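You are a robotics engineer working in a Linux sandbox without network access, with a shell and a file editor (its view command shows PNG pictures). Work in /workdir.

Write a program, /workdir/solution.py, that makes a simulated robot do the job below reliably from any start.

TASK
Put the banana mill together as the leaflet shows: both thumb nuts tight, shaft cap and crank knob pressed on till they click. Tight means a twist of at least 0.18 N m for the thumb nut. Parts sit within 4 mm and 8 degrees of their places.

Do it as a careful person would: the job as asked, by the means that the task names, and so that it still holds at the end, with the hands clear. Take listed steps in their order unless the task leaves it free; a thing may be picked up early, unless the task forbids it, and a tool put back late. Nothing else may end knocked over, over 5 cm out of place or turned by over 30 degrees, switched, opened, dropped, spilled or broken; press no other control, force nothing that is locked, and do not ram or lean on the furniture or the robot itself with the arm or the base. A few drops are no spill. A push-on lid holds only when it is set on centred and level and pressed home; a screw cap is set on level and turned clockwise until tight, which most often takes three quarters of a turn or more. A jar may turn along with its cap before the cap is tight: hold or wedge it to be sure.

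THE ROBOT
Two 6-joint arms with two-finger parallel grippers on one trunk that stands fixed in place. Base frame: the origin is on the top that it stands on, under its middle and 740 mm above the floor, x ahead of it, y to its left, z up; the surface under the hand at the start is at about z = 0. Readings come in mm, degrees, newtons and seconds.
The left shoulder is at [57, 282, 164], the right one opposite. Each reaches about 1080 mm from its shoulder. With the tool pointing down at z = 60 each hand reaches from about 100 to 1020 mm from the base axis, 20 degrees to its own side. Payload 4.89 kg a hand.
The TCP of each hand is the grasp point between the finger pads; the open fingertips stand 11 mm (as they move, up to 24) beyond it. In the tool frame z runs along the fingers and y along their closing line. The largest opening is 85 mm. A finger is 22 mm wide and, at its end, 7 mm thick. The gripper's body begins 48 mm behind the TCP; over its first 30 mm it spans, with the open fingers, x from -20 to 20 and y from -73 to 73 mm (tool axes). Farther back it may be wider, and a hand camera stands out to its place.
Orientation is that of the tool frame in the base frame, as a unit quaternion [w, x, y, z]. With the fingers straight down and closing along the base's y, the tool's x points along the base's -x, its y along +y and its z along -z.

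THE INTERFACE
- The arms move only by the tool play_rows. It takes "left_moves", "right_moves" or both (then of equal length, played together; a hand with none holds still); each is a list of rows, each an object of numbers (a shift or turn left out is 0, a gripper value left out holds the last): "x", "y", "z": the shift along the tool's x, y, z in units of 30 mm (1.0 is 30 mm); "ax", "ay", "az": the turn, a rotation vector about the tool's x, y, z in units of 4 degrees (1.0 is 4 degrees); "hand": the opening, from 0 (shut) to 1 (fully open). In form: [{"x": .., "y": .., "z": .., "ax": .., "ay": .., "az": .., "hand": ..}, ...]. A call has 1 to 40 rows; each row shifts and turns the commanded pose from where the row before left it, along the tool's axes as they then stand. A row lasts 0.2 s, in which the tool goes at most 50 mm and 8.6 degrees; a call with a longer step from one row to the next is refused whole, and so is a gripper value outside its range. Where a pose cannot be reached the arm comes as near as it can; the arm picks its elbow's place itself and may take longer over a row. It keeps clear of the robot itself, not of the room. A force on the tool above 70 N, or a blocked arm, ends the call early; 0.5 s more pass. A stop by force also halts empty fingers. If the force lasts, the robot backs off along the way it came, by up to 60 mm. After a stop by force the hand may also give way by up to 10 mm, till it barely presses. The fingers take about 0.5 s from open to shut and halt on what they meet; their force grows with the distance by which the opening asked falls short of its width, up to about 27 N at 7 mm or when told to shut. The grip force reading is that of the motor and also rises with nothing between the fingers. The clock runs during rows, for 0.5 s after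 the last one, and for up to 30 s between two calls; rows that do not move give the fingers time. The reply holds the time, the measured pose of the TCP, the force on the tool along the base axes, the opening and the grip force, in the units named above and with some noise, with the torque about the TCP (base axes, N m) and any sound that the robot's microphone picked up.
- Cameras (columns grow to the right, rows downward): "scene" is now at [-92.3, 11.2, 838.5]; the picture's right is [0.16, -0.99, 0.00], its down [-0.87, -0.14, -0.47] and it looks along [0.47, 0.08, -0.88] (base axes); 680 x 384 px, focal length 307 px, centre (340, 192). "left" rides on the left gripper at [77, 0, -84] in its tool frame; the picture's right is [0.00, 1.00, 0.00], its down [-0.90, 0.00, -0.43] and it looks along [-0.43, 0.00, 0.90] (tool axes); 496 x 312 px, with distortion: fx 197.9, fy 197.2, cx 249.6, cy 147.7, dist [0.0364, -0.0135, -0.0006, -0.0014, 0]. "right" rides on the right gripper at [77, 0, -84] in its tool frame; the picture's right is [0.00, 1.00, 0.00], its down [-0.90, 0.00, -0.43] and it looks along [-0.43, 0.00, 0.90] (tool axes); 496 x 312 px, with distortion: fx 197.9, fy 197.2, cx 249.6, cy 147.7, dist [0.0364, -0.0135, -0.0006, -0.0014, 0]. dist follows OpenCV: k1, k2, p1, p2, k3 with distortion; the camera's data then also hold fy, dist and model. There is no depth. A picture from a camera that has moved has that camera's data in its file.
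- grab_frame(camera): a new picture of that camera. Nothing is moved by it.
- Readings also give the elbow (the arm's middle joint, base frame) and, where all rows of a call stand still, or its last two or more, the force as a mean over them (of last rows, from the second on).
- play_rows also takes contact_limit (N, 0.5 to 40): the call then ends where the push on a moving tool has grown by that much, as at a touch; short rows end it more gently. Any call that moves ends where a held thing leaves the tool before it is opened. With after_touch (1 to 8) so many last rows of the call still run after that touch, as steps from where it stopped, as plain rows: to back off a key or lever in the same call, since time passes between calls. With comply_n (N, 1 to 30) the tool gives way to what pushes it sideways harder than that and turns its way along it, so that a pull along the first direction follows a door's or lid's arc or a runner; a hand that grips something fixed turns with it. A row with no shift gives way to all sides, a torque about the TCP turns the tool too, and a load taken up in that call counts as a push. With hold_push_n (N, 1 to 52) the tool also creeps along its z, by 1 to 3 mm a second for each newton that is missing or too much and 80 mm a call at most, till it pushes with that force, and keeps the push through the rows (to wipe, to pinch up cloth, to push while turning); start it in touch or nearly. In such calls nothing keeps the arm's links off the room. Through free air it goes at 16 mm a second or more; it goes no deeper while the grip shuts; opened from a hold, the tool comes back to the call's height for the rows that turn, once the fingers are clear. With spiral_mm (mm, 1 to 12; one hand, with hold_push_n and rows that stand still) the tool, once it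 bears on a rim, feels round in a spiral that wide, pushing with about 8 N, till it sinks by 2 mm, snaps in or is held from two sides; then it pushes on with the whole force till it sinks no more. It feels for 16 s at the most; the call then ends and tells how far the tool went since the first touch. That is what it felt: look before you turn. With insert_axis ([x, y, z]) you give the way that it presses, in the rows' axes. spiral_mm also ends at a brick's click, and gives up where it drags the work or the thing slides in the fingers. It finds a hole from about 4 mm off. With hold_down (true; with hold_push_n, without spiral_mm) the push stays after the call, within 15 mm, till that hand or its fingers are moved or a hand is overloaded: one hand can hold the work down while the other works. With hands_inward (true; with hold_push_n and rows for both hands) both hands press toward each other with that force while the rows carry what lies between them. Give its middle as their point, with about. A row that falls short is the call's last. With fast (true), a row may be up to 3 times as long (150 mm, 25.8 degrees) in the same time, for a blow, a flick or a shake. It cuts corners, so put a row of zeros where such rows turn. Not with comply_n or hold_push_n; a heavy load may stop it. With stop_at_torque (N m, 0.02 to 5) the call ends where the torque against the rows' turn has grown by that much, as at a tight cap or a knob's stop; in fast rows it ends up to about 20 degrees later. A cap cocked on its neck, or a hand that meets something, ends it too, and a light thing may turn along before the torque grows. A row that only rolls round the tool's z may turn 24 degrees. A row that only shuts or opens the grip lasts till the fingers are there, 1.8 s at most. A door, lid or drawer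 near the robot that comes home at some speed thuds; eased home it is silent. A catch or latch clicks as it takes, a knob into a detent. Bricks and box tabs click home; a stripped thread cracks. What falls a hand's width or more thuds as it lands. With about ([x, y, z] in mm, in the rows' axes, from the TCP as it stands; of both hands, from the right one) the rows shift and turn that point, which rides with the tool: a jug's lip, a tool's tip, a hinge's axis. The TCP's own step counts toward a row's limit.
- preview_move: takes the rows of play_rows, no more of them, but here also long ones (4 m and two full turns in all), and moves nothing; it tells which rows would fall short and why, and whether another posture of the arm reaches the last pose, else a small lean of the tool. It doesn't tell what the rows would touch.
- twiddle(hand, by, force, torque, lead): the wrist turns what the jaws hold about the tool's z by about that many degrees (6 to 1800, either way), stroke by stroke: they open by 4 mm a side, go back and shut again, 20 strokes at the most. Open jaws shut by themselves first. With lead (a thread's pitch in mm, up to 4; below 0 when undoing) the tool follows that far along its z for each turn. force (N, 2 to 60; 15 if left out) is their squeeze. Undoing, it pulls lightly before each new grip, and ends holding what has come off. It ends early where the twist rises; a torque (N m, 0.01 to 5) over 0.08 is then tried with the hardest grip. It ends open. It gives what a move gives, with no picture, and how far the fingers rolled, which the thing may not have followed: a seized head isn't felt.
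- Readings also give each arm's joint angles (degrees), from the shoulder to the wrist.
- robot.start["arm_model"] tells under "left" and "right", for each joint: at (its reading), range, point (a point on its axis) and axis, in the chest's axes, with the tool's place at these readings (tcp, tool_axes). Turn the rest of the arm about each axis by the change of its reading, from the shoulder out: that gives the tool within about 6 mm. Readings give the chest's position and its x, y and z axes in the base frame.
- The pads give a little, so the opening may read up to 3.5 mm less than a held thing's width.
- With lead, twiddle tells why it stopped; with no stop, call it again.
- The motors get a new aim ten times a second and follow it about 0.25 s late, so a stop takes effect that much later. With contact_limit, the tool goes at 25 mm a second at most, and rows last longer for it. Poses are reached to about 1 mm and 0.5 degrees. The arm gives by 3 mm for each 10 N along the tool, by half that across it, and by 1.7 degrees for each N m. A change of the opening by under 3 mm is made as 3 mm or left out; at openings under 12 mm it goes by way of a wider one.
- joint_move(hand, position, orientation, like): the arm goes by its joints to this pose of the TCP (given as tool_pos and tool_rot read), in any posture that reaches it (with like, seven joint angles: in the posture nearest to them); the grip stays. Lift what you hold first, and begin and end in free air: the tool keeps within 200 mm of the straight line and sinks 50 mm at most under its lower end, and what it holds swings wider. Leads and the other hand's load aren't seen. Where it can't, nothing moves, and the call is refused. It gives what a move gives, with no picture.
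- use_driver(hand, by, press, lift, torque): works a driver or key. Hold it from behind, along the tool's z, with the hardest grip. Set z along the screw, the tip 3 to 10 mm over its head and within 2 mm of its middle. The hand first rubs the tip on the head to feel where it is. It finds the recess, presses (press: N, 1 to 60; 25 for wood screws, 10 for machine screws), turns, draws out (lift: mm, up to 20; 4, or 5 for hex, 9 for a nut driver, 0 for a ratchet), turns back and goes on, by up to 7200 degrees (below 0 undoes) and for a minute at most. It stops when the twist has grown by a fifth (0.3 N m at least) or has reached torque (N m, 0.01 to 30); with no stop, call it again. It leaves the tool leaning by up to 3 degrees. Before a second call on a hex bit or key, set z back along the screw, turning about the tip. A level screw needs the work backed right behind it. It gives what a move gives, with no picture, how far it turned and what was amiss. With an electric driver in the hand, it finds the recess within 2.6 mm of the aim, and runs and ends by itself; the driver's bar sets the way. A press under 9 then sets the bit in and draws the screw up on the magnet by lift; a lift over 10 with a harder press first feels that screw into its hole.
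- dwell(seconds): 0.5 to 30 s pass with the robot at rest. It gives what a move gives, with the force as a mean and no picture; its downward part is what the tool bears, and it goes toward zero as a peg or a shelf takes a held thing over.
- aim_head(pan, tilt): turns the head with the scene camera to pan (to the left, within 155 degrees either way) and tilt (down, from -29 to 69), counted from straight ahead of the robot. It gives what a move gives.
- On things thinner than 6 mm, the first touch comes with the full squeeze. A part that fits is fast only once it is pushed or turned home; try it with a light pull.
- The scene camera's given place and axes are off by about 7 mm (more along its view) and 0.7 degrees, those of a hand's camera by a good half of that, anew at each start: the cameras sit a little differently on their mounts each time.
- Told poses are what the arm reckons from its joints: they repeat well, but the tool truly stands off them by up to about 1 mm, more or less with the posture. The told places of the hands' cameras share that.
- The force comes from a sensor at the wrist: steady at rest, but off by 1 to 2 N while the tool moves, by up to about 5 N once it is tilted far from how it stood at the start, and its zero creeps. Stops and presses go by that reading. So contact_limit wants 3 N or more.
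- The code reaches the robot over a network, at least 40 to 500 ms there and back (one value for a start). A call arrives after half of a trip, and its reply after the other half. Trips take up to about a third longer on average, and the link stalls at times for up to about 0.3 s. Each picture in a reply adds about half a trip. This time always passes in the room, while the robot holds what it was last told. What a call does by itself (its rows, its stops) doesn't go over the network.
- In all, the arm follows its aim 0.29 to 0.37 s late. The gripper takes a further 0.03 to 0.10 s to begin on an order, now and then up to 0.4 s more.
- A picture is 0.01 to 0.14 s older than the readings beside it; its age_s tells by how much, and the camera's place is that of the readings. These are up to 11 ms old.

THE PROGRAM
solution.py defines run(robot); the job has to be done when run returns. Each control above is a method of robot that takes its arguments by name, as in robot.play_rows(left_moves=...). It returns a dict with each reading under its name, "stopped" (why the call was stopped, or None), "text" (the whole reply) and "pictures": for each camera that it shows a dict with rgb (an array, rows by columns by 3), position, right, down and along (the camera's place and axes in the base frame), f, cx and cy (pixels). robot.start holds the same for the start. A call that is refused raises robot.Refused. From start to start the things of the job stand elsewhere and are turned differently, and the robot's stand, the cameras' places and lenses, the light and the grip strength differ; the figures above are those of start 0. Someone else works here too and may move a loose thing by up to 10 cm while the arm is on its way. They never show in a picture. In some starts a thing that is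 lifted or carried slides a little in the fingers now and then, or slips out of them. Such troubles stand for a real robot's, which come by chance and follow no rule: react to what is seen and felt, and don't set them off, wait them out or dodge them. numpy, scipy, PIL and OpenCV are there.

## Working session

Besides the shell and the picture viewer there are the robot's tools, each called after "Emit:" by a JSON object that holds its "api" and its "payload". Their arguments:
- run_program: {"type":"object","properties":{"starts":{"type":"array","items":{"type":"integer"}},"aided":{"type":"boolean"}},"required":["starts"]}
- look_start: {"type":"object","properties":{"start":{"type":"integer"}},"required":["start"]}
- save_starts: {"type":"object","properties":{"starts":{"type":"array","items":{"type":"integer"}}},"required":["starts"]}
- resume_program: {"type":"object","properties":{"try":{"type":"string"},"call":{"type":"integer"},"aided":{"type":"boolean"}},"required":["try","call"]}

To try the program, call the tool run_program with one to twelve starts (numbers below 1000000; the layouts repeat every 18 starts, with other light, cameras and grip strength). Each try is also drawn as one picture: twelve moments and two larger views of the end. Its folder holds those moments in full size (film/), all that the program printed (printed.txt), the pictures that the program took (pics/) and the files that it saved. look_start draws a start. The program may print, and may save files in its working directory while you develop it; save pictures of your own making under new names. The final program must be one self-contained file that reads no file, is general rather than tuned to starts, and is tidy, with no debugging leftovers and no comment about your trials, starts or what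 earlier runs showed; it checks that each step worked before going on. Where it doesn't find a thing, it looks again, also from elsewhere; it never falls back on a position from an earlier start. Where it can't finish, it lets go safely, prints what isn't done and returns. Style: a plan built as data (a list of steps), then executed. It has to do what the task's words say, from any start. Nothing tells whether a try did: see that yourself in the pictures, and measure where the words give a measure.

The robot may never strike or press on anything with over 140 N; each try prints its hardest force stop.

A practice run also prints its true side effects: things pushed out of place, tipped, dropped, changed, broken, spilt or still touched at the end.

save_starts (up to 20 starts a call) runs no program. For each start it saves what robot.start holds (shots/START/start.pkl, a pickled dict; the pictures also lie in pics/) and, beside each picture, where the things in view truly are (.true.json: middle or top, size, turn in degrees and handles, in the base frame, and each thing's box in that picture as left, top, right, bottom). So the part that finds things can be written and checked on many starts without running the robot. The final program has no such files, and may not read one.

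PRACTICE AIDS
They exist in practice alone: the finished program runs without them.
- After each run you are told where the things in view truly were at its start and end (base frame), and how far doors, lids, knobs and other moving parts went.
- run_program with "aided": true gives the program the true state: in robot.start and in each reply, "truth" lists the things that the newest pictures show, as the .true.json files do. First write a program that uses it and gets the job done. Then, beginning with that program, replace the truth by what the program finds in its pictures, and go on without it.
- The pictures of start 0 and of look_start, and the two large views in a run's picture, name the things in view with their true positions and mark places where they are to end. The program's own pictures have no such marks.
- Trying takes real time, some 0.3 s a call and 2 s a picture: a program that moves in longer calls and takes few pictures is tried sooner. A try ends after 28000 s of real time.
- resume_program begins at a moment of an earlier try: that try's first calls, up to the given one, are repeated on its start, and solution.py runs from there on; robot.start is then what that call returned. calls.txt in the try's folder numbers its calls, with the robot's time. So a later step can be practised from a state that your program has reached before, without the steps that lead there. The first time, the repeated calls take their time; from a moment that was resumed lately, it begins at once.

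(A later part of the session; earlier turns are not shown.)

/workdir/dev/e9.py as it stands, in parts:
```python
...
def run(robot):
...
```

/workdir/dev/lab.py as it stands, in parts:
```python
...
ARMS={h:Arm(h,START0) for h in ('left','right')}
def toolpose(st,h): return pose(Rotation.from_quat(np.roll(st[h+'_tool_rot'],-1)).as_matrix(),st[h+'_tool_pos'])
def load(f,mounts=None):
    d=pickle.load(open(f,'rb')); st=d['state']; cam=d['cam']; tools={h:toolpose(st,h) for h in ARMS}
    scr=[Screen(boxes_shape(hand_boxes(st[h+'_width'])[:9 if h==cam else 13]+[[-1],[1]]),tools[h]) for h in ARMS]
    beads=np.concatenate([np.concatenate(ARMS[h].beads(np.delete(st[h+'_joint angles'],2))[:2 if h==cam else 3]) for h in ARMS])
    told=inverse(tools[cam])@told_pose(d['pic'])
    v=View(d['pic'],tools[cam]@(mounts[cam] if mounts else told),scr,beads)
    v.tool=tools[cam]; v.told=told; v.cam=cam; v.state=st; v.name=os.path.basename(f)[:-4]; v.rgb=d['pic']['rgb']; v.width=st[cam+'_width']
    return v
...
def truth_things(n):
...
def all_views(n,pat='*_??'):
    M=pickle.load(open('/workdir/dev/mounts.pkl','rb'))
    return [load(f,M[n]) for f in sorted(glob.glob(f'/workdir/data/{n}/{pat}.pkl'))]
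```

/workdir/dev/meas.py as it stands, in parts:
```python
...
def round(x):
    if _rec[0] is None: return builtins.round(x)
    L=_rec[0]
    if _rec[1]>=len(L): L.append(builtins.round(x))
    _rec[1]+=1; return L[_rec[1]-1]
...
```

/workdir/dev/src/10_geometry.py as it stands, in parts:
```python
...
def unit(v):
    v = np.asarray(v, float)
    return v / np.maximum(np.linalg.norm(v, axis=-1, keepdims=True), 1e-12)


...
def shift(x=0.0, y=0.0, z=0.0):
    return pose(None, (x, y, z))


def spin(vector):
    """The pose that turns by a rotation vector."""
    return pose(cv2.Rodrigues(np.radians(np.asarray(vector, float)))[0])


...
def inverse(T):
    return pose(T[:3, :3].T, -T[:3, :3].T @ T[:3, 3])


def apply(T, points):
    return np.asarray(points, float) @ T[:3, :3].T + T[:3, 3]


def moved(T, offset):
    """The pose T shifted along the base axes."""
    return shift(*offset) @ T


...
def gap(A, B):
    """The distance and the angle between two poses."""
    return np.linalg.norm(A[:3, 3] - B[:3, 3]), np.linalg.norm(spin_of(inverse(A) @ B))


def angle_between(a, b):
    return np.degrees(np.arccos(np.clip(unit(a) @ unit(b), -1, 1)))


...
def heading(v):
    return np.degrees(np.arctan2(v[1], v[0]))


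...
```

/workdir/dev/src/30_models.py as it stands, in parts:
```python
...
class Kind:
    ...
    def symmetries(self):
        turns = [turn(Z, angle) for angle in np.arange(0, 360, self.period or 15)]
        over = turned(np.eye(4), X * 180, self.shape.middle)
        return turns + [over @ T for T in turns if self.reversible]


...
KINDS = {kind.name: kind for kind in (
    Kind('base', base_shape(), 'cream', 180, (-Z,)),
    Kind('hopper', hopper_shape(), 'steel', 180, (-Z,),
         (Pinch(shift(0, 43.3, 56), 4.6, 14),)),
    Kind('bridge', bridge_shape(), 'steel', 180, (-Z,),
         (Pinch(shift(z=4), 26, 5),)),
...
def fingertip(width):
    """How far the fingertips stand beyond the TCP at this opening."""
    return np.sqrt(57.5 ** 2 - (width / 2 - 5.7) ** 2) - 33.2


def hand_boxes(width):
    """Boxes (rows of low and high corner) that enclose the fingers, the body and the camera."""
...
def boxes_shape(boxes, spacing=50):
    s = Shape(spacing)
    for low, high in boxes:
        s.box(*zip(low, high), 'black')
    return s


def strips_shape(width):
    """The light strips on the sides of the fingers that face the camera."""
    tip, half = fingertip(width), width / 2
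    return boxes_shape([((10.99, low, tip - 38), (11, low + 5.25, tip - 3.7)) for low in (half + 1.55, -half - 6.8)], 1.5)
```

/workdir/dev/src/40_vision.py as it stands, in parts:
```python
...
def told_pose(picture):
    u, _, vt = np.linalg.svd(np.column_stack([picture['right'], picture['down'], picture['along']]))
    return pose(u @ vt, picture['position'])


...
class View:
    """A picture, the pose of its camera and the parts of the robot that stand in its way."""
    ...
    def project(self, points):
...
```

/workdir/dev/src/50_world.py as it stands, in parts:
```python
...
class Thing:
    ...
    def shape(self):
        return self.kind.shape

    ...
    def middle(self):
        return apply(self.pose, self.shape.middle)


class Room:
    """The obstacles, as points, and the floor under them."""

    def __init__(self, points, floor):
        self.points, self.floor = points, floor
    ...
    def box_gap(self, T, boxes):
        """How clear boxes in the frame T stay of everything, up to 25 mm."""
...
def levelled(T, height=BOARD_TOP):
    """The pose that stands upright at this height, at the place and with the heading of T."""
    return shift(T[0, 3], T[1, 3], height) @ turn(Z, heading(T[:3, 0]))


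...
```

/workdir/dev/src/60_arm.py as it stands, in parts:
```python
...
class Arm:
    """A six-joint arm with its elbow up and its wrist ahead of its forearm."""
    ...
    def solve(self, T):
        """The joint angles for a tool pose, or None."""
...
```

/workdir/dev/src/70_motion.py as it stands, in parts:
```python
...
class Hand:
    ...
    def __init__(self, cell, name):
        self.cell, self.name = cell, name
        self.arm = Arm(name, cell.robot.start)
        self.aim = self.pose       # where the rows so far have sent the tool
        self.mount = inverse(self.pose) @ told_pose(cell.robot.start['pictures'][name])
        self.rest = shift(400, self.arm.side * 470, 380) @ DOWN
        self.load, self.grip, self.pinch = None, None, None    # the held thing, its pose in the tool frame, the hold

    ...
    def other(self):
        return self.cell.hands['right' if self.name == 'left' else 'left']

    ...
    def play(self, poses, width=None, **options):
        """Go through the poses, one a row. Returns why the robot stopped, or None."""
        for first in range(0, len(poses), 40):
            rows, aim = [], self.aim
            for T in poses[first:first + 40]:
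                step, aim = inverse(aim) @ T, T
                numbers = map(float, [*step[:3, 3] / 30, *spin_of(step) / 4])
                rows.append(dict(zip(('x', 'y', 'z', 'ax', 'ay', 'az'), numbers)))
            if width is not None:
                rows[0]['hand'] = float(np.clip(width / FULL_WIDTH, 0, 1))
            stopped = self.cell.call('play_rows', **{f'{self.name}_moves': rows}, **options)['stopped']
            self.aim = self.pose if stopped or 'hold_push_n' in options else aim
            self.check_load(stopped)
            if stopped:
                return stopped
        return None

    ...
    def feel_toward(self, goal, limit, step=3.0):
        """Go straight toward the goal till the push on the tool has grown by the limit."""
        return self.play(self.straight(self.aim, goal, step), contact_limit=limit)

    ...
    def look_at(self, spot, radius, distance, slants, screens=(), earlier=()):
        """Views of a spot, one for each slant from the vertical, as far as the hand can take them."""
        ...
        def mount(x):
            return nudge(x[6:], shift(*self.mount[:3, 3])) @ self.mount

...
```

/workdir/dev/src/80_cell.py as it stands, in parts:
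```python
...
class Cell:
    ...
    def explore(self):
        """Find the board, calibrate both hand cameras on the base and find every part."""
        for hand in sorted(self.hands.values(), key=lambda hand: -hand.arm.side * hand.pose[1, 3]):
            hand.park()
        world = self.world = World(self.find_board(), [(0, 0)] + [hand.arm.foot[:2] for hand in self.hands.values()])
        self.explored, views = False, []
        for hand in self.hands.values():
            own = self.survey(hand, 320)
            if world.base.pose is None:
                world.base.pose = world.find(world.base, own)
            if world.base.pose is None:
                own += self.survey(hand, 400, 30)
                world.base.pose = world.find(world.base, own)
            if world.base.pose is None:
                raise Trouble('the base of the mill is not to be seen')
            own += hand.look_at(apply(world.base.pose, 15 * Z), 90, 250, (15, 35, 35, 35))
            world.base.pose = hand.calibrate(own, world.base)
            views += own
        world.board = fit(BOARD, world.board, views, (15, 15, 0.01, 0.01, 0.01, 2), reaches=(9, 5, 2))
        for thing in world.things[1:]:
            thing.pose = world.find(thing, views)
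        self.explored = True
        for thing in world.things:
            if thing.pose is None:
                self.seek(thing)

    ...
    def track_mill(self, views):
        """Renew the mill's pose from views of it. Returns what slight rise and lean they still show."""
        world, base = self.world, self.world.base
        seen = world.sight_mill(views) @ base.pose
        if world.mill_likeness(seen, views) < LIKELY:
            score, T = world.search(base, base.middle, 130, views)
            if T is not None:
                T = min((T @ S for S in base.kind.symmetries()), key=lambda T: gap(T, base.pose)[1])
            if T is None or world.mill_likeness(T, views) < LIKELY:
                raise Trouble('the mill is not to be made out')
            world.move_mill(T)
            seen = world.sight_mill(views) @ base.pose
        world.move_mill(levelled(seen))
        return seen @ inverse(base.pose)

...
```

View /workdir/start0/pics/000_scene.png

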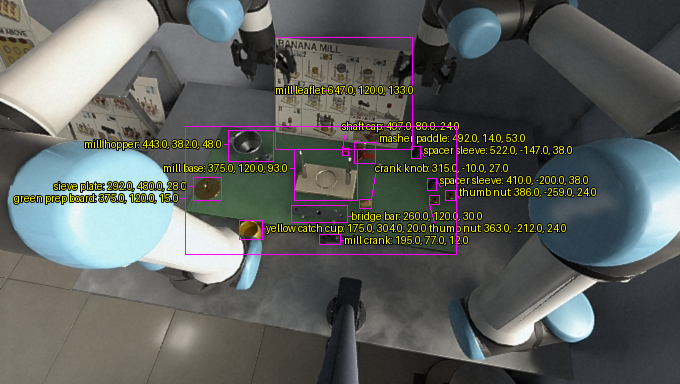

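```bash
cd /workdir/dev; cat > fake.py <<'EOF'
exec(open('/workdir/dev/lab.py').read())
COL=dict(green=(70,120,80),cream=(205,195,165),steel=(120,122,128),yellow=(215,175,30),brass=(170,145,70),red=(170,45,35),black=(28,28,30),wood=(175,130,85),table=(110,108,112),white=(190,190,190))
class Fake:
    class Refused(Exception): pass
    def __init__(s,n):
        s.start=pickle.load(open(f'/workdir/shots/{n}/start.pkl','rb')); s.arms={h:Arm(h,s.start) for h in ('left','right')}; s.r=dict(s.start); s.t=0
        s.th=[[KINDS[k],T.copy()] for k,T in pickle.load(open(f'/workdir/dev/found{n}.pkl','rb'))]
        b=[T for k,T,t in truth_things(n) if k=='base'][0]; s.board=moved(b,-b[2,3]*Z); s.th[0][1]=levelled(b)
        s.T={h:toolpose(s.start,h) for h in s.arms}; s.w={h:85. for h in s.arms}; s.held={h:None for h in s.arms}
        s.mount=pickle.load(open('/workdir/dev/mounts.pkl','rb'))[n]; s.told={h:inverse(s.T[h])@told_pose(s.start['pictures'][h]) for h in s.arms}
        s.pics=0; s.rng=np.random.default_rng(0); s.pressed=set(); s.mingap=99
    def reply(s,**k):
        for h in s.arms:
            j=s.arms[h].solve(s.T[h])
            if j is None: print('FAKE unreachable',h,s.T[h][:3,3])
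            else: s.r[h+'_joint angles']=np.insert(j,2,0)
            s.r[h+'_tool_pos']=s.T[h][:3,3].copy(); s.r[h+'_tool_rot']=np.roll(Rotation.from_matrix(s.T[h][:3,:3]).as_quat(),1); s.r[h+'_width']=s.w[h]
        s.t+=0.8
        return {**{a:b for a,b in s.r.items() if a!='pictures'},'stopped':None,'time_s':s.t,'text':'',**k}
    def support(s,t):
        k,T=t; M=s.th[0][1]; p=apply(inverse(M),T[:3,3])
        for st in PLAN:
            if st.kind==k.name and np.hypot(*(p[:2]-st.seat[:2]))<3:
                low=min(p[2],apply(inverse(M),apply(T,k.shape.corners))[:,2].min()) if k.reversible else p[2]
                return low-st.seat[2]-st.proud
        c=apply(T,k.shape.corners); return (c[:,2]-16).min()
    def grip(s,h,w):
        if s.held[h] is not None:
            if w>s.w[h]: t=s.held[h][0]; t[1]=moved(t[1],-s.support(t)*Z); s.held[h]=None; s.w[h]=w
            return
        if w<s.w[h]:
            for t in s.th[1:]:
                p=apply(inverse(s.T[h])@t[1],np.concatenate([t[0].shape.skin,t[0].shape.edges[:,0]])); tip=fingertip(t[0].pinches[0].width)
                p=p[(abs(p[:,0])<(11 if t[0].name!='hopper' else 4))&(p[:,2]<tip)&(p[:,2]>tip-37)&(abs(p[:,1])<s.w[h]/2)]
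                if len(p)>3 and np.ptp(p[:,1])>w:
                    t[1]=moved(t[1],-s.T[h][:3,1]*(p[:,1].max()+p[:,1].min())/2); s.held[h]=(t,inverse(s.T[h])@t[1]); s.w[h]=np.ptp(p[:,1])-1; return
        s.w[h]=w
    def top(s,h):
        tip=apply(s.T[h],fingertip(s.w[h])*Z)
        for t in s.th:
            if t[0].name in('cap','knob') and s.w[h]<2:
                q=apply(t[1],t[0].shape.corners[:,2].max()*Z)
                if np.hypot(*(q-tip)[:2])<6 and tip[2]<q[2]+0.01: return t,q[2]-tip[2]
        return None,0
    def play_rows(s,**k):
        for h in s.arms:
            for r in k.get(h+'_moves',[]):
                d=np.array([r['x'],r['y'],r['z']])*30; a=4*np.array([r['ax'],r['ay'],r['az']])
                if np.linalg.norm(d)>50 or np.linalg.norm(a)>8.6: raise s.Refused('step too long')
                s.T[h]=s.T[h]@shift(*d)@spin(a); s.t+=0.2
                if s.held[h]: s.held[h][0][1]=s.T[h]@s.held[h][1]
                if 'hand' in r: s.grip(h,r['hand']*85)
                for t in s.th:
                    if s.held[h] and t is s.held[h][0] or np.linalg.norm(t[1][:3,3]-s.T[h][:3,3])>250: continue
                    g=box_gap(apply(inverse(s.T[h])@t[1],t[0].shape.cloud),hand_boxes(s.w[h]+2))
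                    if g<0 and not(s.w[h]<2 and t[0].name in('cap','knob')): print(f'FAKE hand {h} hits {t[0].name} {g:.1f}')
                if 'contact_limit' in k:
                    deep=-s.support(s.held[h][0]) if s.held[h] else s.top(h)[1]
                    if deep>0:
                        s.T[h]=moved(s.T[h],deep*Z)
                        if s.held[h]: s.held[h][0][1]=s.T[h]@s.held[h][1]
                        return s.reply(stopped='contact')
                if k.get('hold_push_n',0)>=18:
                    t=s.top(h)[0]
                    if t and id(t) not in s.pressed: s.pressed.add(id(t)); t[1]=moved(t[1],-2*Z); return s.reply(heard='snap')
        return s.reply()
    def twiddle(s,hand,**k):
        t=min((t for t in s.th if t[0].name=='nut'),key=lambda t:np.linalg.norm(t[1][:3,3]-s.T[hand][:3,3])); s.t+=40
        left=t[1][2,3]-156; d=min(left,5); t[1]=moved(t[1],-d*Z); s.T[hand]=moved(s.T[hand],-d*Z)
        return s.reply(stopped='the twist at the wrist rose to the torque asked for' if left<=5 else None)
    def aim_head(s,**k): return s.reply()
    def dwell(s,**k): return s.reply()
    def grab_frame(s,camera):
        s.pics+=1; s.t+=0.5; pic=dict(s.start['pictures'][camera])
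        if camera!='scene':
            told=s.T[camera]@s.told[camera]; pic.update(position=told[:3,3],right=told[:3,0],down=told[:3,1],along=told[:3,2]); C=s.T[camera]@s.mount[camera]
        else: C=told_pose(pic)
        v=View(dict(pic,rgb=pic['rgb']),C,[],np.zeros((0,4))); H,W=pic['rgb'].shape[:2]; im=np.zeros((H*2,W*2,3),np.uint8); im[:]=COL['table']
        def draw(tri,paints):
            n=unit(np.cross(tri[:,1]-tri[:,0],tri[:,2]-tri[:,0])); c=tri.mean(1); ok=(((v.eye-c)*n).sum(1)>0)&(apply(inverse(C),tri)[...,2].min(1)>8)
            px=((v.project(tri)+0.5)*2-0.5)*16; sh=0.7+0.4*n@unit((0.3,0.4,0.8)); far=np.linalg.norm(tri-v.eye,axis=2).max(1)
            for i in np.flatnonzero(ok)[np.argsort(-far[ok])]: cv2.fillConvexPoly(im,px[i].astype(np.int32),[min(255,float(x*sh[i])) for x in COL[paints[i]]],8,4)
        def sub(tri,paints,size):
            while 1:
                L=np.linalg.norm(tri-np.roll(tri,-1,1),axis=2); big=L.max(1)>size
                if not big.any(): return tri,paints
                t=tri[big]; i=L[big].argmax(1); a,b,c=(t[np.arange(len(t)),(i+j)%3] for j in range(3)); m=(a+b)/2
                tri=np.concatenate([tri[~big],np.stack([a,m,c],1),np.stack([m,b,c],1)]); paints=np.concatenate([paints[~big],paints[big],paints[big]])
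        def mesh(sh,size,_={}):
            if not hasattr(sh,'fine'): sh.fine=sub(sh.triangles,sh.paints,size)
            return sh.fine
        for sh in (BOARD,LEAFLET): t,p=mesh(sh,40); draw(apply(s.board,t),p)
        items=[(FITTINGS,s.board)]+[(k.shape,T) for k,T in s.th]
        for h in s.arms:
            items.append((boxes_shape(hand_boxes(s.w[h])[[0,1,2,4,5,6]]),s.T[h])); st=strips_shape(s.w[h]); st.paints[:]='white'; items.append((st,s.T[h]@shift(0.05)))
        ms=[(mesh(sh,12),T) for sh,T in items[:-4]]+[((sh.triangles,sh.paints),T) for sh,T in items[-4:]]
        draw(np.concatenate([apply(T,m[0]) for m,T in ms[:-4]]),np.concatenate([m[1] for m,T in ms[:-4]]))
        for m,T in ms[-4:]: draw(apply(T,m[0]),m[1])
        im=cv2.GaussianBlur(cv2.resize(im,(W,H),interpolation=cv2.INTER_AREA),(0,0),0.5)+s.rng.normal(0,1.5,(H,W,3))
        pic['rgb']=np.clip(im,0,255).astype(np.uint8); cv2.imwrite(f'/tmp/fake{s.n}_{s.pics:03d}.png',pic['rgb'][:,:,::-1])
        return {'pictures':{camera:pic}}
if __name__=='__main__':
    exec(open('/workdir/dev/trace.py').read())
    for n in map(int,sys.argv[1:]):
        F=Fake(n); F.n=n; t0=time.time(); print('=== start',n); run(F); print('sim',round(F.t),'cpu',round(time.time()-t0),'pics',F.pics)
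EOF
cat > trace.py <<'EOF'
import time as _time, os as _os
_depth=[0]
def _short(a):
    if isinstance(a,Thing): return a.kind.name
    if isinstance(a,Hand): return a.name
    if isinstance(a,Step): return a.kind
    if isinstance(a,Move): return f'{a.hand.name}/w{a.pinch.width}/c{a.cost:.1f}/tilt{angle_between((a.start@inverse(a.grip))[:3,2],-Z):.0f}>{angle_between((a.goal@inverse(a.grip))[:3,2],-Z):.0f}'
    if isinstance(a,np.ndarray) and a.shape==(4,4): return '(%.1f %.1f %.1f|t%.0f h%.0f)'%(*a[:3,3],angle_between(a[:3,2],Z),heading(a[:3,0]))
    if isinstance(a,(float,np.floating)): return f'{a:.2f}'
    if isinstance(a,(bool,np.bool_,int,str)) or a is None: return str(a)
    if isinstance(a,tuple): return '['+' '.join(map(_short,a))+']'
    if isinstance(a,list): return f'#{len(a)}'
    return '.'
_out=[print]
def _trace(cls,*names):
    for name in names:
        def make(f,name):
            def g(self,*a,**k):
                t0=_time.process_time(); _depth[0]+=1; r='!'
                try: r=f(self,*a,**k); return r
                finally:
                    _depth[0]-=1; _out[0](' '*_depth[0]+f'{name}({" ".join(map(_short,a))}) -> {_short(r)} {_time.process_time()-t0:.1f}s')
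            return g
        setattr(cls,name,make(getattr(cls,name),name))
if _os.environ.get('TRACE','1')=='1':
    _trace(Cell,'explore','seek','examine','plan','pick','lay_down','take_aim','lower','is_seated','screw','press')
    _trace(World,'find','search_over_seat','mill_likeness')
EOF
export OMP_NUM_THREADS=1 OPENBLAS_NUM_THREADS=1; timeout 570 python fake.py 0 2>&1 | tail -70
```

```text
 mill_likeness((375.0 120.0 15.9|t0 h90) #1) -> 0.82 0.0s
take_aim(left crank (0.0 0.0 140.0|t0 h-0) False) -> (375.1 119.8 183.4|t180 h-90) 0.4s
lower(left crank (375.1 119.8 183.4|t180 h-90)) -> True 0.1s
 mill_likeness((375.0 119.8 16.0|t0 h90) #1) -> 0.87 0.0s
 search_over_seat(crank #1) -> [0.89 (375.0 119.6 156.0|t1 h90)] 0.1s
is_seated(left crank 0.00) -> True 0.4s
crank onto the shaft: done
plan(cap #24 True) -> left/w19/c4.9/tilt0>0 0.9s
examine(left cap) -> #2 1.2s
plan(cap #24 True #1) -> left/w19/c5.1/tilt0>0 0.8s
pick(cap left/w19/c5.1/tilt0>0 #2) -> None 0.5s
 mill_likeness((375.1 119.9 15.8|t0 h90) #1) -> 0.82 0.0s
take_aim(left cap (0.0 0.0 155.0|t0 h-150) False) -> (375.0 119.9 197.5|t180 h120) 0.5s
lower(left cap (375.0 119.9 199.5|t180 h120)) -> True 0.1s
 mill_likeness((375.0 120.0 16.2|t0 h90) #1) -> 0.80 0.0s
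 search_over_seat(cap #1) -> [0.90 (375.3 119.7 172.4|t1 h-60)] 0.1s
is_seated(left cap 2) -> True 0.5s
 mill_likeness((375.4 119.9 16.0|t0 h90) #1) -> 0.83 0.0s
 search_over_seat(cap #1) -> [0.93 (374.6 120.3 173.5|t0 h-60)] 0.1s
is_seated(left cap 0) -> True 0.4s
shaft cap: done
plan(knob #24 True) -> left/w23/c38.0/tilt57>30 5.7s
examine(left knob) -> #2 1.6s
plan(knob #24 True #1) -> left/w23/c38.3/tilt57>30 2.6s
pick(knob left/w23/c38.3/tilt57>30 #2) -> None 0.6s
 mill_likeness((375.0 119.6 15.8|t0 h90) #1) -> 0.82 0.0s
take_aim(left knob (40.0 -0.0 149.0|t0 h-165) False) -> (371.8 172.2 199.7|t150 h105) 0.5s
lower(left knob (371.8 172.2 201.7|t150 h105)) -> True 0.1s
 mill_likeness((375.1 119.9 15.9|t0 h90) #1) -> 0.76 0.0s
 search_over_seat(knob #1) -> [0.03 (374.6 160.6 219.0|t1 h-75)] 0.1s
 mill_likeness((375.0 119.9 16.0|t0 h90) #2) -> 0.78 0.1s
 search_over_seat(knob #2) -> [0.11 (372.9 155.8 181.0|t13 h-79)] 0.2s
is_seated(left knob 2) -> False 2.8s
crank knob: the knob does not sit on its seat
 mill_likeness((375.3 120.1 15.7|t0 h90) #1) -> 0.74 0.0s
 search_over_seat(knob #1) -> [-0.00 (377.9 159.1 228.4|t2 h-75)] 0.1s
 mill_likeness((375.2 120.0 16.0|t0 h90) #2) -> 0.77 0.1s
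 search_over_seat(knob #2) -> [0.13 (373.7 158.7 160.6|t8 h-74)] 0.2s
is_seated(left knob 2) -> False 3.2s
plan(knob #24 True) -> left/w23/c0.3/tilt0>0 0.4s
 search_over_seat(knob #2) -> [0.02 (376.0 159.4 190.1|t5 h-75)] 0.2s
examine(left knob) -> ! 0.8s
crank knob: the knob is not where it was
 find(knob #3) -> None 0.1s
 find(knob #8) -> None 0.1s
 find(knob #8) -> None 0.1s
seek(knob) -> ! 6.7s
crank knob: a knob is not to be seen
 find(knob #8) -> None 0.1s
 find(knob #8) -> None 0.1s
seek(knob) -> ! 4.2s
crank knob: a knob is not to be seen
 find(knob #8) -> None 0.1s
 find(knob #8) -> None 0.1s
seek(knob) -> ! 4.2s
crank knob: a knob is not to be seen
 find(knob #8) -> None 0.1s
 find(knob #8) -> None 0.1s
seek(knob) -> ! 4.2s
crank knob: a knob is not to be seen
 find(knob #8) -> None 0.1s
 find(knob #8) -> None 0.1s
seek(knob) -> ! 4.3s
crank knob: a knob is not to be seen
 find(knob #8) -> None 0.1s
 find(knob #8) -> None 0.1s
seek(knob) -> ! 4.2s
crank knob: a knob is not to be seen
Giving up: too many attempts. Not done: crank knob.
sim 1185 cpu 167 pics 193
```

```bash
cd /workdir/dev; python - <<'EOF'
import re
p='src/80_cell.py'; s=open(p).read()
s=s.replace("""            own += hand.look_at(apply(world.base.pose, 15 * Z), 90, 250, (15, 35, 35, 35))
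""","""            world.base.pose = world.base.nearest(world.base.pose, world.board)
            own += hand.look_at(apply(world.base.pose, 15 * Z), 90, 250, (15, 35, 35, 35))
""")
s=s.replace("""                T = min((T @ S for S in base.kind.symmetries()), key=lambda T: gap(T, base.pose)[1])
""","""                T = base.nearest(T, base.pose)
""")
open(p,'w').write(s)
p='src/50_world.py'; s=open(p).read()
s=s.replace("""        return apply(self.pose, self.shape.middle)

""","""        return apply(self.pose, self.shape.middle)

    def nearest(self, T, other):
        \"\"\"Of the poses that look the same as T, the one that is turned most like the other.\"\"\"
        return min((T @ S for S in self.kind.symmetries()), key=lambda U: gap(U, other)[1])

""")
open(p,'w').write(s)
EOF
export OMP_NUM_THREADS=1 OPENBLAS_NUM_THREADS=1; (timeout 570 python fake.py 0 > f0.txt 2>&1 & timeout 570 python fake.py 8 > f8.txt 2>&1; wait); grep -v '^ ' f0.txt | cut -c1-110 | head -100 | grep -E 'plan\(.*True\)|FAKE|:|sim'; echo; grep -v '^ ' f8.txt | cut -c1-110| grep -E 'plan\(.*True\)|FAKE|:|sim' | head -60
```

```text
plan(cup #24 True) -> left/w56/c27.2/tilt45>45 5.9s
cup into the ring: done
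plan(hopper #2 True) -> left/w4.6/c1.4/tilt1>0 0.2s
hopper over the posts: done
plan(sieve #24 True) -> left/w12/c9.5/tilt16>15 0.9s
sieve into the hopper: done
plan(paddle #3 True) -> left/w10/c3.0/tilt0>0 0.8s
paddle onto the pin: done
plan(sleeve #48 True) -> left/w18/c10.9/tilt0>0 3.9s
plan(sleeve #48 True) -> right/w18/c11.7/tilt0>0 4.2s
plan(sleeve #48 True) -> left/w18/c10.9/tilt0>0 3.6s
left sleeve: done
plan(sleeve #48 True) -> right/w18/c7.7/tilt0>0 2.2s
right sleeve: done
plan(bridge #2 True) -> left/w26/c3.9/tilt0>0 0.6s
bridge over the posts: done
plan(nut #24 True) -> right/w26.8/c12.8/tilt0>0 3.5s
plan(nut #24 True) -> right/w26.8/c12.8/tilt0>0 3.4s
plan(nut #24 True) -> right/w26.8/c12.8/tilt0>0 3.3s
left thumb nut: done
plan(nut #24 True) -> right/w26.8/c8.7/tilt0>0 1.9s
right thumb nut: done
plan(crank #1 True) -> None 0.9s
plan(crank #1 True) -> None 0.2s
plan(crank #1 True) -> left/w24.4/c14.4/tilt0>0 0.6s
crank onto the shaft: done
plan(cap #24 True) -> left/w19/c4.9/tilt0>0 0.9s

plan(cup #24 True) -> left/w56/c21.8/tilt5>15 8.6s
cup into the ring: the left hand has no free way
plan(cup #24 True) -> left/w56/c21.9/tilt5>15 7.7s
cup into the ring: done
plan(hopper #2 True) -> left/w4.6/c3.6/tilt1>0 0.2s
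hopper over the posts: done
plan(sieve #24 True) -> left/w12/c18.0/tilt9>30 1.8s
sieve into the hopper: done
plan(paddle #3 True) -> right/w10/c4.2/tilt0>0 0.9s
paddle onto the pin: done
plan(sleeve #48 True) -> right/w18/c8.9/tilt0>0 2.5s
plan(sleeve #48 True) -> right/w18/c8.8/tilt0>0 2.8s
plan(sleeve #48 True) -> right/w18/c8.8/tilt0>0 2.8s
left sleeve: done
plan(sleeve #48 True) -> right/w18/c4.9/tilt0>0 1.3s
right sleeve: done
plan(bridge #2 True) -> left/w26/c6.2/tilt1>0 0.7s
bridge over the posts: done
plan(nut #24 True) -> right/w26.8/c9.5/tilt0>0 2.5s
plan(nut #24 True) -> right/w26.8/c9.8/tilt0>0 1.7s
plan(nut #24 True) -> right/w26.8/c9.5/tilt0>0 2.4s
left thumb nut: done
plan(nut #24 True) -> right/w26.8/c5.8/tilt0>0 0.8s
right thumb nut: done
plan(crank #1 True) -> right/w24.4/c27.3/tilt15>15 1.1s
crank onto the shaft: done
plan(cap #24 True) -> right/w19/c7.2/tilt0>0 1.2s
shaft cap: done
plan(knob #24 True) -> None 3.5s
plan(knob #24 True) -> None 3.5s
crank knob: there is no way to take hold of the knob
plan(knob #24 True) -> None 3.3s
plan(knob #24 True) -> None 3.2s
crank knob: there is no way to take hold of the knob
plan(knob #24 True) -> None 3.1s
plan(knob #24 True) -> None 3.1s
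crank knob: there is no way to take hold of the knob
plan(knob #24 True) -> None 3.2s
plan(knob #24 True) -> None 3.3s
crank knob: there is no way to take hold of the knob
plan(knob #24 True) -> None 3.3s
plan(knob #24 True) -> None 3.5s
crank knob: there is no way to take hold of the knob
plan(knob #24 True) -> None 3.1s
plan(knob #24 True) -> None 3.4s
crank knob: there is no way to take hold of the knob
plan(knob #24 True) -> None 3.3s
plan(knob #24 True) -> None 3.6s
crank knob: there is no way to take hold of the knob
plan(knob #24 True) -> None 3.5s
plan(knob #24 True) -> None 3.5s
crank knob: there is no way to take hold of the knob
Giving up: too many attempts. Not done: crank knob.
sim 741 cpu 355 pics 93
```

```bash
cd /workdir/dev; grep -n -A12 'shaft cap: done' f0.txt | cut -c1-130; tail -1 f0.txt; grep -n -B6 -A3 'no free way' f8.txt | cut -c1-130; grep -E 'knob|crank|cup' ../all_truth.txt | cut -c1-150 | head -60
```

```text
157:shaft cap: done
158-plan(knob #24 True) -> left/w23/c37.9/tilt57>30 5.3s
159-examine(left knob) -> #2 1.5s
160-plan(knob #24 True #1) -> left/w23/c38.3/tilt57>30 2.5s
161-pick(knob left/w23/c38.3/tilt57>30 #2) -> None 0.5s
162- mill_likeness((375.3 119.9 15.9|t0 h-90) #1) -> 0.83 0.0s
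163-take_aim(left knob (40.0 -0.0 149.0|t0 h30) False) -> (368.7 91.3 199.9|t150 h120) 0.4s
164-lower(left knob (368.7 91.3 201.9|t150 h120)) -> True 0.1s
165- mill_likeness((375.7 119.5 15.7|t0 h-90) #1) -> 0.85 0.0s
166- search_over_seat(knob #1) -> [0.88 (375.1 80.3 168.0|t0 h-60)] 0.1s
167-is_seated(left knob 2) -> True 0.4s
168- mill_likeness((375.4 120.0 16.0|t0 h-90) #1) -> 0.81 0.0s
169- search_over_seat(knob #1) -> [0.89 (374.3 80.3 167.9|t0 h-60)] 0.1s
sim 740 cpu 140 pics 84
14- find(cap #16) -> (330.7 -177.3 16.3|t0 h0) 0.9s
15-explore() -> None 27.4s
16-plan(cup #24 True) -> left/w56/c21.8/tilt5>15 8.6s
17-examine(left cup) -> #2 2.5s
18-plan(cup #24 True #1) -> left/w56/c21.9/tilt5>15 4.3s
19-pick(cup left/w56/c21.9/tilt5>15 #2) -> ! 0.6s
20:cup into the ring: the left hand has no free way
21-plan(cup #24 True) -> left/w56/c21.9/tilt5>15 7.7s
22-examine(left cup) -> #2 2.3s
23-plan(cup #24 True #1) -> left/w56/c21.9/tilt5>15 4.2s
   yellow catch cup   [175.0, 304.0, 20.0] [56.0, 56.0, 40.0] 131.0 0 [0.0, 40.0] 
   mill crank         [195.0, 77.0, 12.0] [58.0, 25.0, 24.0] -84.0 0 [0.0, 24.0] 
   crank knob         [315.0, -10.0, 27.0] [23.0, 23.0, 32.0] 113.0 87 [15.0, 39.0] 
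   yellow catch cup   [161.0, 90.0, 20.0] [56.0, 56.0, 40.0] 167.0 0 [0.0, 40.0] 
   mill crank         [289.0, -211.0, 28.0] [58.0, 25.0, 24.0] 30.0 0 [16.0, 40.0] 
   crank knob         [217.0, -206.0, 27.0] [23.0, 23.0, 32.0] 14.0 87 [15.0, 39.0] 
   yellow catch cup   [162.0, 257.0, 20.0] [56.0, 56.0, 40.0] -120.0 0 [0.0, 40.0] 
   mill crank         [175.0, 181.0, 10.0] [58.0, 25.0, 24.0] -118.0 90 [-5.0, 26.0] 
   crank knob         [166.0, -111.0, 11.0] [23.0, 23.0, 32.0] -65.0 85 [-6.0, 27.0] 
   mill crank         [192.0, 192.0, 21.0] [58.0, 25.0, 24.0] -139.0 23 [-1.0, 44.0] 
   crank knob         [280.0, -201.0, 27.0] [23.0, 23.0, 32.0] 131.0 85 [10.0, 43.0] 
   yellow catch cup   [193.0, 259.0, 30.0] [56.0, 56.0, 40.0] -59.0 28 [-6.0, 66.0] 
   mill crank         [173.0, -125.0, 10.0] [58.0, 25.0, 24.0] 122.0 90 [-5.0, 26.0] 
   crank knob         [259.0, -108.0, 27.0] [23.0, 23.0, 32.0] -17.0 85 [10.0, 43.0] 
   yellow catch cup   [173.0, 57.0, 20.0] [56.0, 56.0, 40.0] 159.0 0 [0.0, 40.0] 
   mill crank         [231.0, -214.0, 28.0] [58.0, 25.0, 24.0] 50.0 0 [16.0, 40.0] 
   crank knob         [298.0, -169.0, 27.0] [23.0, 23.0, 32.0] -176.0 87 [15.0, 39.0] 
   yellow catch cup   [221.0, 253.0, 36.0] [56.0, 56.0, 40.0] 148.0 0 [16.0, 56.0] 
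   mill crank         [187.0, 160.0, 12.0] [58.0, 25.0, 24.0] -84.0 0 [0.0, 24.0] 
   crank knob         [231.0, -179.0, 27.0] [23.0, 23.0, 32.0] -168.0 87 [15.0, 39.0] 
   yellow catch cup   [115.0, -8.0, 20.0] [56.0, 56.0, 40.0] -18.0 0 [0.0, 40.0] 
   mill crank         [254.0, -189.0, 28.0] [58.0, 25.0, 24.0] 167.0 0 [16.0, 40.0] 
   crank knob         [248.0, -247.0, 27.0] [23.0, 23.0, 32.0] -147.0 87 [15.0, 39.0] 
   yellow catch cup   [184.0, 36.0, 28.0] [56.0, 56.0, 40.0] 20.0 20 [-3.0, 59.0] 
   mill crank         [238.0, -290.0, 28.0] [58.0, 25.0, 24.0] -180.0 0 [16.0, 40.0] 
   crank knob         [298.0, 62.0, 27.0] [23.0, 23.0, 32.0] 93.0 87 [15.0, 39.0] 
   yellow catch cup   [178.0, 268.0, 20.0] [56.0, 56.0, 40.0] 95.0 0 [0.0, 40.0] 
   mill crank         [162.0, 127.0, 12.0] [58.0, 25.0, 24.0] 59.0 0 [0.0, 24.0] 
   crank knob         [266.0, -76.0, 27.0] [23.0, 23.0, 32.0] -46.0 87 [15.0, 39.0] 
   yellow catch cup   [259.0, 252.0, 36.0] [56.0, 56.0, 40.0] -176.0 0 [16.0, 56.0] 
   mill crank         [233.0, -205.0, 28.0] [58.0, 25.0, 24.0] -79.0 0 [16.0, 40.0] 
   crank knob         [310.0, -67.0, 27.0] [23.0, 23.0, 32.0] -167.0 85 [10.0, 43.0] 
   yellow catch cup   [166.0, 234.0, 20.0] [56.0, 56.0, 40.0] 12.0 0 [0.0, 40.0] 
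   mill crank         [273.0, -73.0, 28.0] [58.0, 25.0, 24.0] 88.0 0 [16.0, 40.0] 
   crank knob         [144.0, -182.0, 11.0] [23.0, 23.0, 32.0] 144.0 85 [-6.0, 27.0] 
   yellow catch cup   [275.0, 180.0, 36.0] [56.0, 56.0, 40.0] -90.0 0 [16.0, 56.0] 
   mill crank         [312.0, -345.0, 28.0] [58.0, 25.0, 24.0] -161.0 0 [16.0, 40.0] 
   crank knob         [307.0, -184.0, 27.0] [23.0, 23.0, 32.0] -116.0 87 [15.0, 39.0] 
   yellow catch cup   [212.0, 313.0, 36.0] [56.0, 56.0, 40.0] -173.0 0 [16.0, 56.0] 
   mill crank         [166.0, -14.0, 12.0] [58.0, 25.0, 24.0] -11.0 0 [0.0, 24.0] 
   crank knob         [189.0, 49.0, 11.0] [23.0, 23.0, 32.0] 40.0 87 [-1.0, 23.0] 
   yellow catch cup   [273.0, 335.0, 36.0] [56.0, 56.0, 40.0] -173.0 0 [16.0, 56.0] 
   mill crank         [172.0, -171.0, 28.0] [58.0, 25.0, 24.0] 155.0 0 [16.0, 40.0] 
   crank knob         [259.0, -176.0, 27.0] [23.0, 23.0, 32.0] -144.0 85 [10.0, 43.0] 
   yellow catch cup   [251.0, 358.0, 36.0] [56.0, 56.0, 40.0] 140.0 0 [16.0, 56.0] 
   mill crank         [213.0, -80.0, 28.0] [58.0, 25.0, 24.0] -88.0 0 [16.0, 40.0] 
   crank knob         [314.0, -185.0, 27.0] [23.0, 23.0, 32.0] -150.0 85 [10.0, 43.0] 
   yellow catch cup   [313.0, 213.0, 36.0] [56.0, 56.0, 40.0] 162.0 0 [16.0, 56.0] 
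   mill crank         [260.0, -195.0, 28.0] [58.0, 25.0, 24.0] 164.0 0 [16.0, 40.0] 
   crank knob         [219.0, -126.0, 27.0] [23.0, 23.0, 32.0] -41.0 85 [10.0, 43.0] 
   yellow catch cup   [307.0, 271.0, 36.0] [56.0, 56.0, 40.0] 36.0 0 [16.0, 56.0] 
   mill crank         [173.0, 97.0, 12.0] [58.0, 25.0, 24.0] -73.0 0 [0.0, 24.0] 
   crank knob         [238.0, -111.0, 27.0] [23.0, 23.0, 32.0] -26.0 87 [15.0, 39.0] 
```

```bash
cd /workdir/dev; cat > dbg.py <<'EOF'


import pickle as _pickle, traceback as _tb
_tf=open('trace.txt','w'); _lf=open('log.pkl','wb')
def _w(s): _tf.write(s+'\n'); _tf.flush()
_out[0]=_w
_print=print
def print(*a): _print(*a); _w('## '+' '.join(map(str,a)))
class _Logged:
    def __init__(s,r):
        s.r=r; s.start=r.start; s.Refused=r.Refused; s.n=0; _pickle.dump(('start',{},dict(r.start)),_lf)
    def __getattr__(s,name):
        f=getattr(s.r,name)
        def g(**k):
            s.n+=1
            try: rep=f(**k)
            except s.Refused as e:
                _pickle.dump((name,k,str(e)),_lf); _w(f'      @{s.n} {name} REFUSED {e}'); raise
            _pickle.dump((name,k,dict(rep)),_lf); _lf.flush()
            if name=='grab_frame': _w(f'      @{s.n} pic {k["camera"]}'); return rep
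            h=k.get('hand') or ('left' if 'left_moves' in k else 'right')
            opt={a:(len(b) if a.endswith('moves') else b) for a,b in k.items() if a not in('hand','insert_axis')}
            r3=lambda v:'[%.1f %.1f %.1f]'%tuple(v)
            _w(f'      @{s.n} t{rep["time_s"]:.0f} {name[:4]} '+' '.join(f'{a[:7]}={b}' for a,b in opt.items())+f' p{r3(rep[h+"_tool_pos"])} F{r3(rep[h+"_force"])} w{rep[h+"_width"]:.1f}'+''.join(f' {a}:{rep[a]}' for a in rep if rep[a] is not None and a not in s.start and a not in('text','pictures','truth') or a=='stopped' and rep[a]))
            return rep
        return g
_run=run
def run(robot):
    try: _run(_Logged(robot))
    except Exception: _w(_tb.format_exc()); raise
EOF
cat > mkd.sh <<'EOF'
cd /workdir/dev; cat src/*.py trace.py dbg.py > ../solution.py
EOF
bash mkd.sh; python -c "import ast;ast.parse(open('/workdir/solution.py').read())"
```

```text
(no output)
```

Emit:
{"api": "run_program", "payload": {"starts": [5,10,12], "aided": true}}

```text
start 5: the program ran to its end; ended at 574 s after 263 calls; force stops 0; side effects: none; picture: runs/015_start5/film.png
truly, at the start (base frame, mm): yellow catch cup middle [173.0, 57.0, 20.0], turned 159.0 degrees; mill hopper middle [440.0, 355.0, 48.0], turned 7.0 degrees; sieve plate middle [247.0, 346.0, 28.0], turned 25.0 degrees; masher paddle middle [484.0, 0.0, 53.0], turned 67.0 degrees; spacer sleeve middle [428.0, -188.0, 38.0], turned 144.0 degrees; spacer sleeve middle [360.0, -267.0, 38.0], turned 58.0 degrees; bridge bar middle [260.0, 70.0, 30.0], turned -90.0 degrees; mill crank middle [231.0, -214.0, 28.0], turned 50.0 degrees; thumb nut middle [488.0, -312.0, 24.0], turned -110.0 degrees; thumb nut middle [363.0, -217.0, 24.0], turned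 37.0 degrees; shaft cap middle [466.0, 206.0, 24.0], turned 130.0 degrees; crank knob middle [298.0, -169.0, 27.0], turned -176.0 degrees; mill leaflet middle [647.0, 70.0, 133.0], turned -90.0 degrees; mill base middle [375.0, 70.0, 93.0], turned -90.0 degrees; green prep board middle [375.0, 70.0, 15.0], turned -90.0 degrees
truly, at the end (base frame, mm): yellow catch cup middle [376.0, 69.0, 52.0], turned 179.0 degrees; mill hopper middle [375.0, 69.0, 109.0], turned -90.0 degrees; sieve plate middle [375.0, 69.0, 115.0], turned -1.0 degrees; masher paddle middle [484.0, 0.0, 53.0], turned 67.0 degrees; spacer sleeve middle [428.0, -188.0, 38.0], turned 144.0 degrees; spacer sleeve middle [360.0, -267.0, 38.0], turned 58.0 degrees; bridge bar middle [260.0, 70.0, 30.0], turned -90.0 degrees; mill crank middle [231.0, -214.0, 28.0], turned 50.0 degrees; thumb nut middle [488.0, -312.0, 24.0], turned -110.0 degrees; thumb nut middle [363.0, -217.0, 24.0], turned 37.0 degrees; shaft cap middle [466.0, 206.0, 24.0], turned 130.0 degrees; crank knob middle [298.0, -173.0, 27.0], turned -100.0 degrees
cup into the ring: done
hopper over the posts: done
sieve into the hopper: the sieve does not sit on its seat
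sieve into the hopper: the fingers did not close on the sieve as they should
sieve into the hopper: the fingers did not close on the sieve as they should
sieve into the hopper: the fingers did not close on the sieve as they should
sieve into the hopper: the fingers did not close on the sieve as they should
sieve into the hopper: the fingers did not close on the sieve as they should
sieve into the hopper: the fingers did not close on the sieve as they should
sieve into the hopper: the fingers did not close on the sieve as they should
Giving up: too many attempts. Not done: sieve into the hopper, paddle onto the pin, left sleeve, right sleeve, bridge over the posts, left thumb nut, right thumb nut, crank onto the shaft, shaft cap, crank knob.

start 10: the program ran to its end; ended at 474 s after 256 calls; force stops 0; side effects: none; picture: runs/015_start10/film.png
truly, at the start (base frame, mm): yellow catch cup middle [259.0, 252.0, 36.0], turned -176.0 degrees; mill hopper middle [394.0, 404.0, 48.0], turned 113.0 degrees; masher paddle middle [480.0, -61.0, 53.0], turned 165.0 degrees; spacer sleeve middle [485.0, -166.0, 38.0], turned 93.0 degrees; spacer sleeve middle [351.0, -179.0, 38.0], turned 159.0 degrees; bridge bar middle [260.0, 120.0, 30.0], turned -90.0 degrees; mill crank middle [233.0, -205.0, 28.0], turned -79.0 degrees; thumb nut middle [325.0, -230.0, 24.0], turned -92.0 degrees; thumb nut middle [493.0, -250.0, 24.0], turned -54.0 degrees; crank knob middle [310.0, -67.0, 27.0], turned -167.0 degrees; mill leaflet middle [647.0, 120.0, 133.0], turned -90.0 degrees
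truly, at the end (base frame, mm): yellow catch cup middle [376.0, 120.0, 52.0], turned 164.0 degrees; mill hopper middle [374.0, 120.0, 109.0], turned 90.0 degrees; sieve plate middle [374.0, 119.0, 115.0], turned 133.0 degrees; masher paddle middle [480.0, -61.0, 53.0], turned 165.0 degrees; spacer sleeve middle [485.0, -166.0, 38.0], turned 94.0 degrees; spacer sleeve middle [351.0, -179.0, 38.0], turned 159.0 degrees; bridge bar middle [260.0, 120.0, 30.0], turned -90.0 degrees; mill crank middle [233.0, -205.0, 28.0], turned -79.0 degrees; thumb nut middle [325.0, -230.0, 24.0], turned -92.0 degrees; thumb nut middle [493.0, -250.0, 24.0], turned -54.0 degrees; shaft cap middle [380.0, -91.0, 24.0], turned 31.0 degrees; crank knob middle [310.0, -67.0, 27.0], turned -167.0 degrees
cup into the ring: done
hopper over the posts: done
sieve into the hopper: the sieve does not sit on its seat
sieve into the hopper: the fingers did not close on the sieve as they should
sieve into the hopper: the fingers did not close on the sieve as they should
sieve into the hopper: the fingers did not close on the sieve as they should
sieve into the hopper: the fingers did not close on the sieve as they should
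sieve into the hopper: the fingers did not close on the sieve as they should
sieve into the hopper: the fingers did not close on the sieve as they should
sieve into the hopper: the fingers did not close on the sieve as they should
Giving up: too many attempts. Not done: sieve into the hopper, paddle onto the pin, left sleeve, right sleeve, bridge over the posts, left thumb nut, right thumb nut, crank onto the shaft, shaft cap, crank knob.

start 12: the program ran to its end; ended at 467 s after 266 calls; force stops 0; side effects: none; picture: runs/015_start12/film.png
truly, at the start (base frame, mm): yellow catch cup middle [275.0, 180.0, 36.0], turned -90.0 degrees; mill hopper middle [470.0, 337.0, 48.0], turned -115.0 degrees; sieve plate middle [268.0, 291.0, 28.0], turned -166.0 degrees; masher paddle middle [475.0, -194.0, 53.0], turned 157.0 degrees; spacer sleeve middle [346.0, -256.0, 38.0], turned 166.0 degrees; spacer sleeve middle [531.0, -323.0, 38.0], turned -138.0 degrees; bridge bar middle [260.0, 20.0, 30.0], turned -90.0 degrees; mill crank middle [312.0, -345.0, 28.0], turned -161.0 degrees; thumb nut middle [425.0, -367.0, 24.0], turned -158.0 degrees; thumb nut middle [519.0, -274.0, 24.0], turned 72.0 degrees; shaft cap middle [466.0, -33.0, 24.0], turned 176.0 degrees; crank knob middle [307.0, -184.0, 27.0], turned -116.0 degrees; mill leaflet middle [647.0, 20.0, 133.0], turned -90.0 degrees; mill base middle [375.0, 20.0, 93.0], turned -90.0 degrees; green prep board middle [375.0, 20.0, 15.0], turned -90.0 degrees
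truly, at the end (base frame, mm): yellow catch cup middle [375.0, 20.0, 52.0], turned -91.0 degrees; mill hopper middle [374.0, 20.0, 109.0], turned 90.0 degrees; sieve plate middle [374.0, 19.0, 115.0], turned -167.0 degrees; masher paddle middle [475.0, -194.0, 53.0], turned 157.0 degrees; spacer sleeve middle [346.0, -256.0, 38.0], turned 166.0 degrees; spacer sleeve middle [531.0, -323.0, 38.0], turned -138.0 degrees; bridge bar middle [260.0, 20.0, 30.0], turned -90.0 degrees; mill crank middle [312.0, -345.0, 28.0], turned -161.0 degrees; thumb nut middle [425.0, -367.0, 24.0], turned -158.0 degrees; thumb nut middle [519.0, -274.0, 24.0], turned 72.0 degrees; shaft cap middle [466.0, -33.0, 24.0], turned 176.0 degrees; crank knob middle [303.0, -183.0, 27.0], turned 168.0 degrees
cup into the ring: done
hopper over the posts: done
sieve into the hopper: the sieve does not sit on its seat
sieve into the hopper: the fingers did not close on the sieve as they should
sieve into the hopper: the fingers did not close on the sieve as they should
sieve into the hopper: the fingers did not close on the sieve as they should
sieve into the hopper: the fingers did not close on the sieve as they should
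sieve into the hopper: the fingers did not close on the sieve as they should
sieve into the hopper: the fingers did not close on the sieve as they should
sieve into the hopper: the fingers did not close on the sieve as they should
Giving up: too many attempts. Not done: sieve into the hopper, paddle onto the pin, left sleeve, right sleeve, bridge over the posts, left thumb nut, right thumb nut, crank onto the shaft, shaft cap, crank knob.
```

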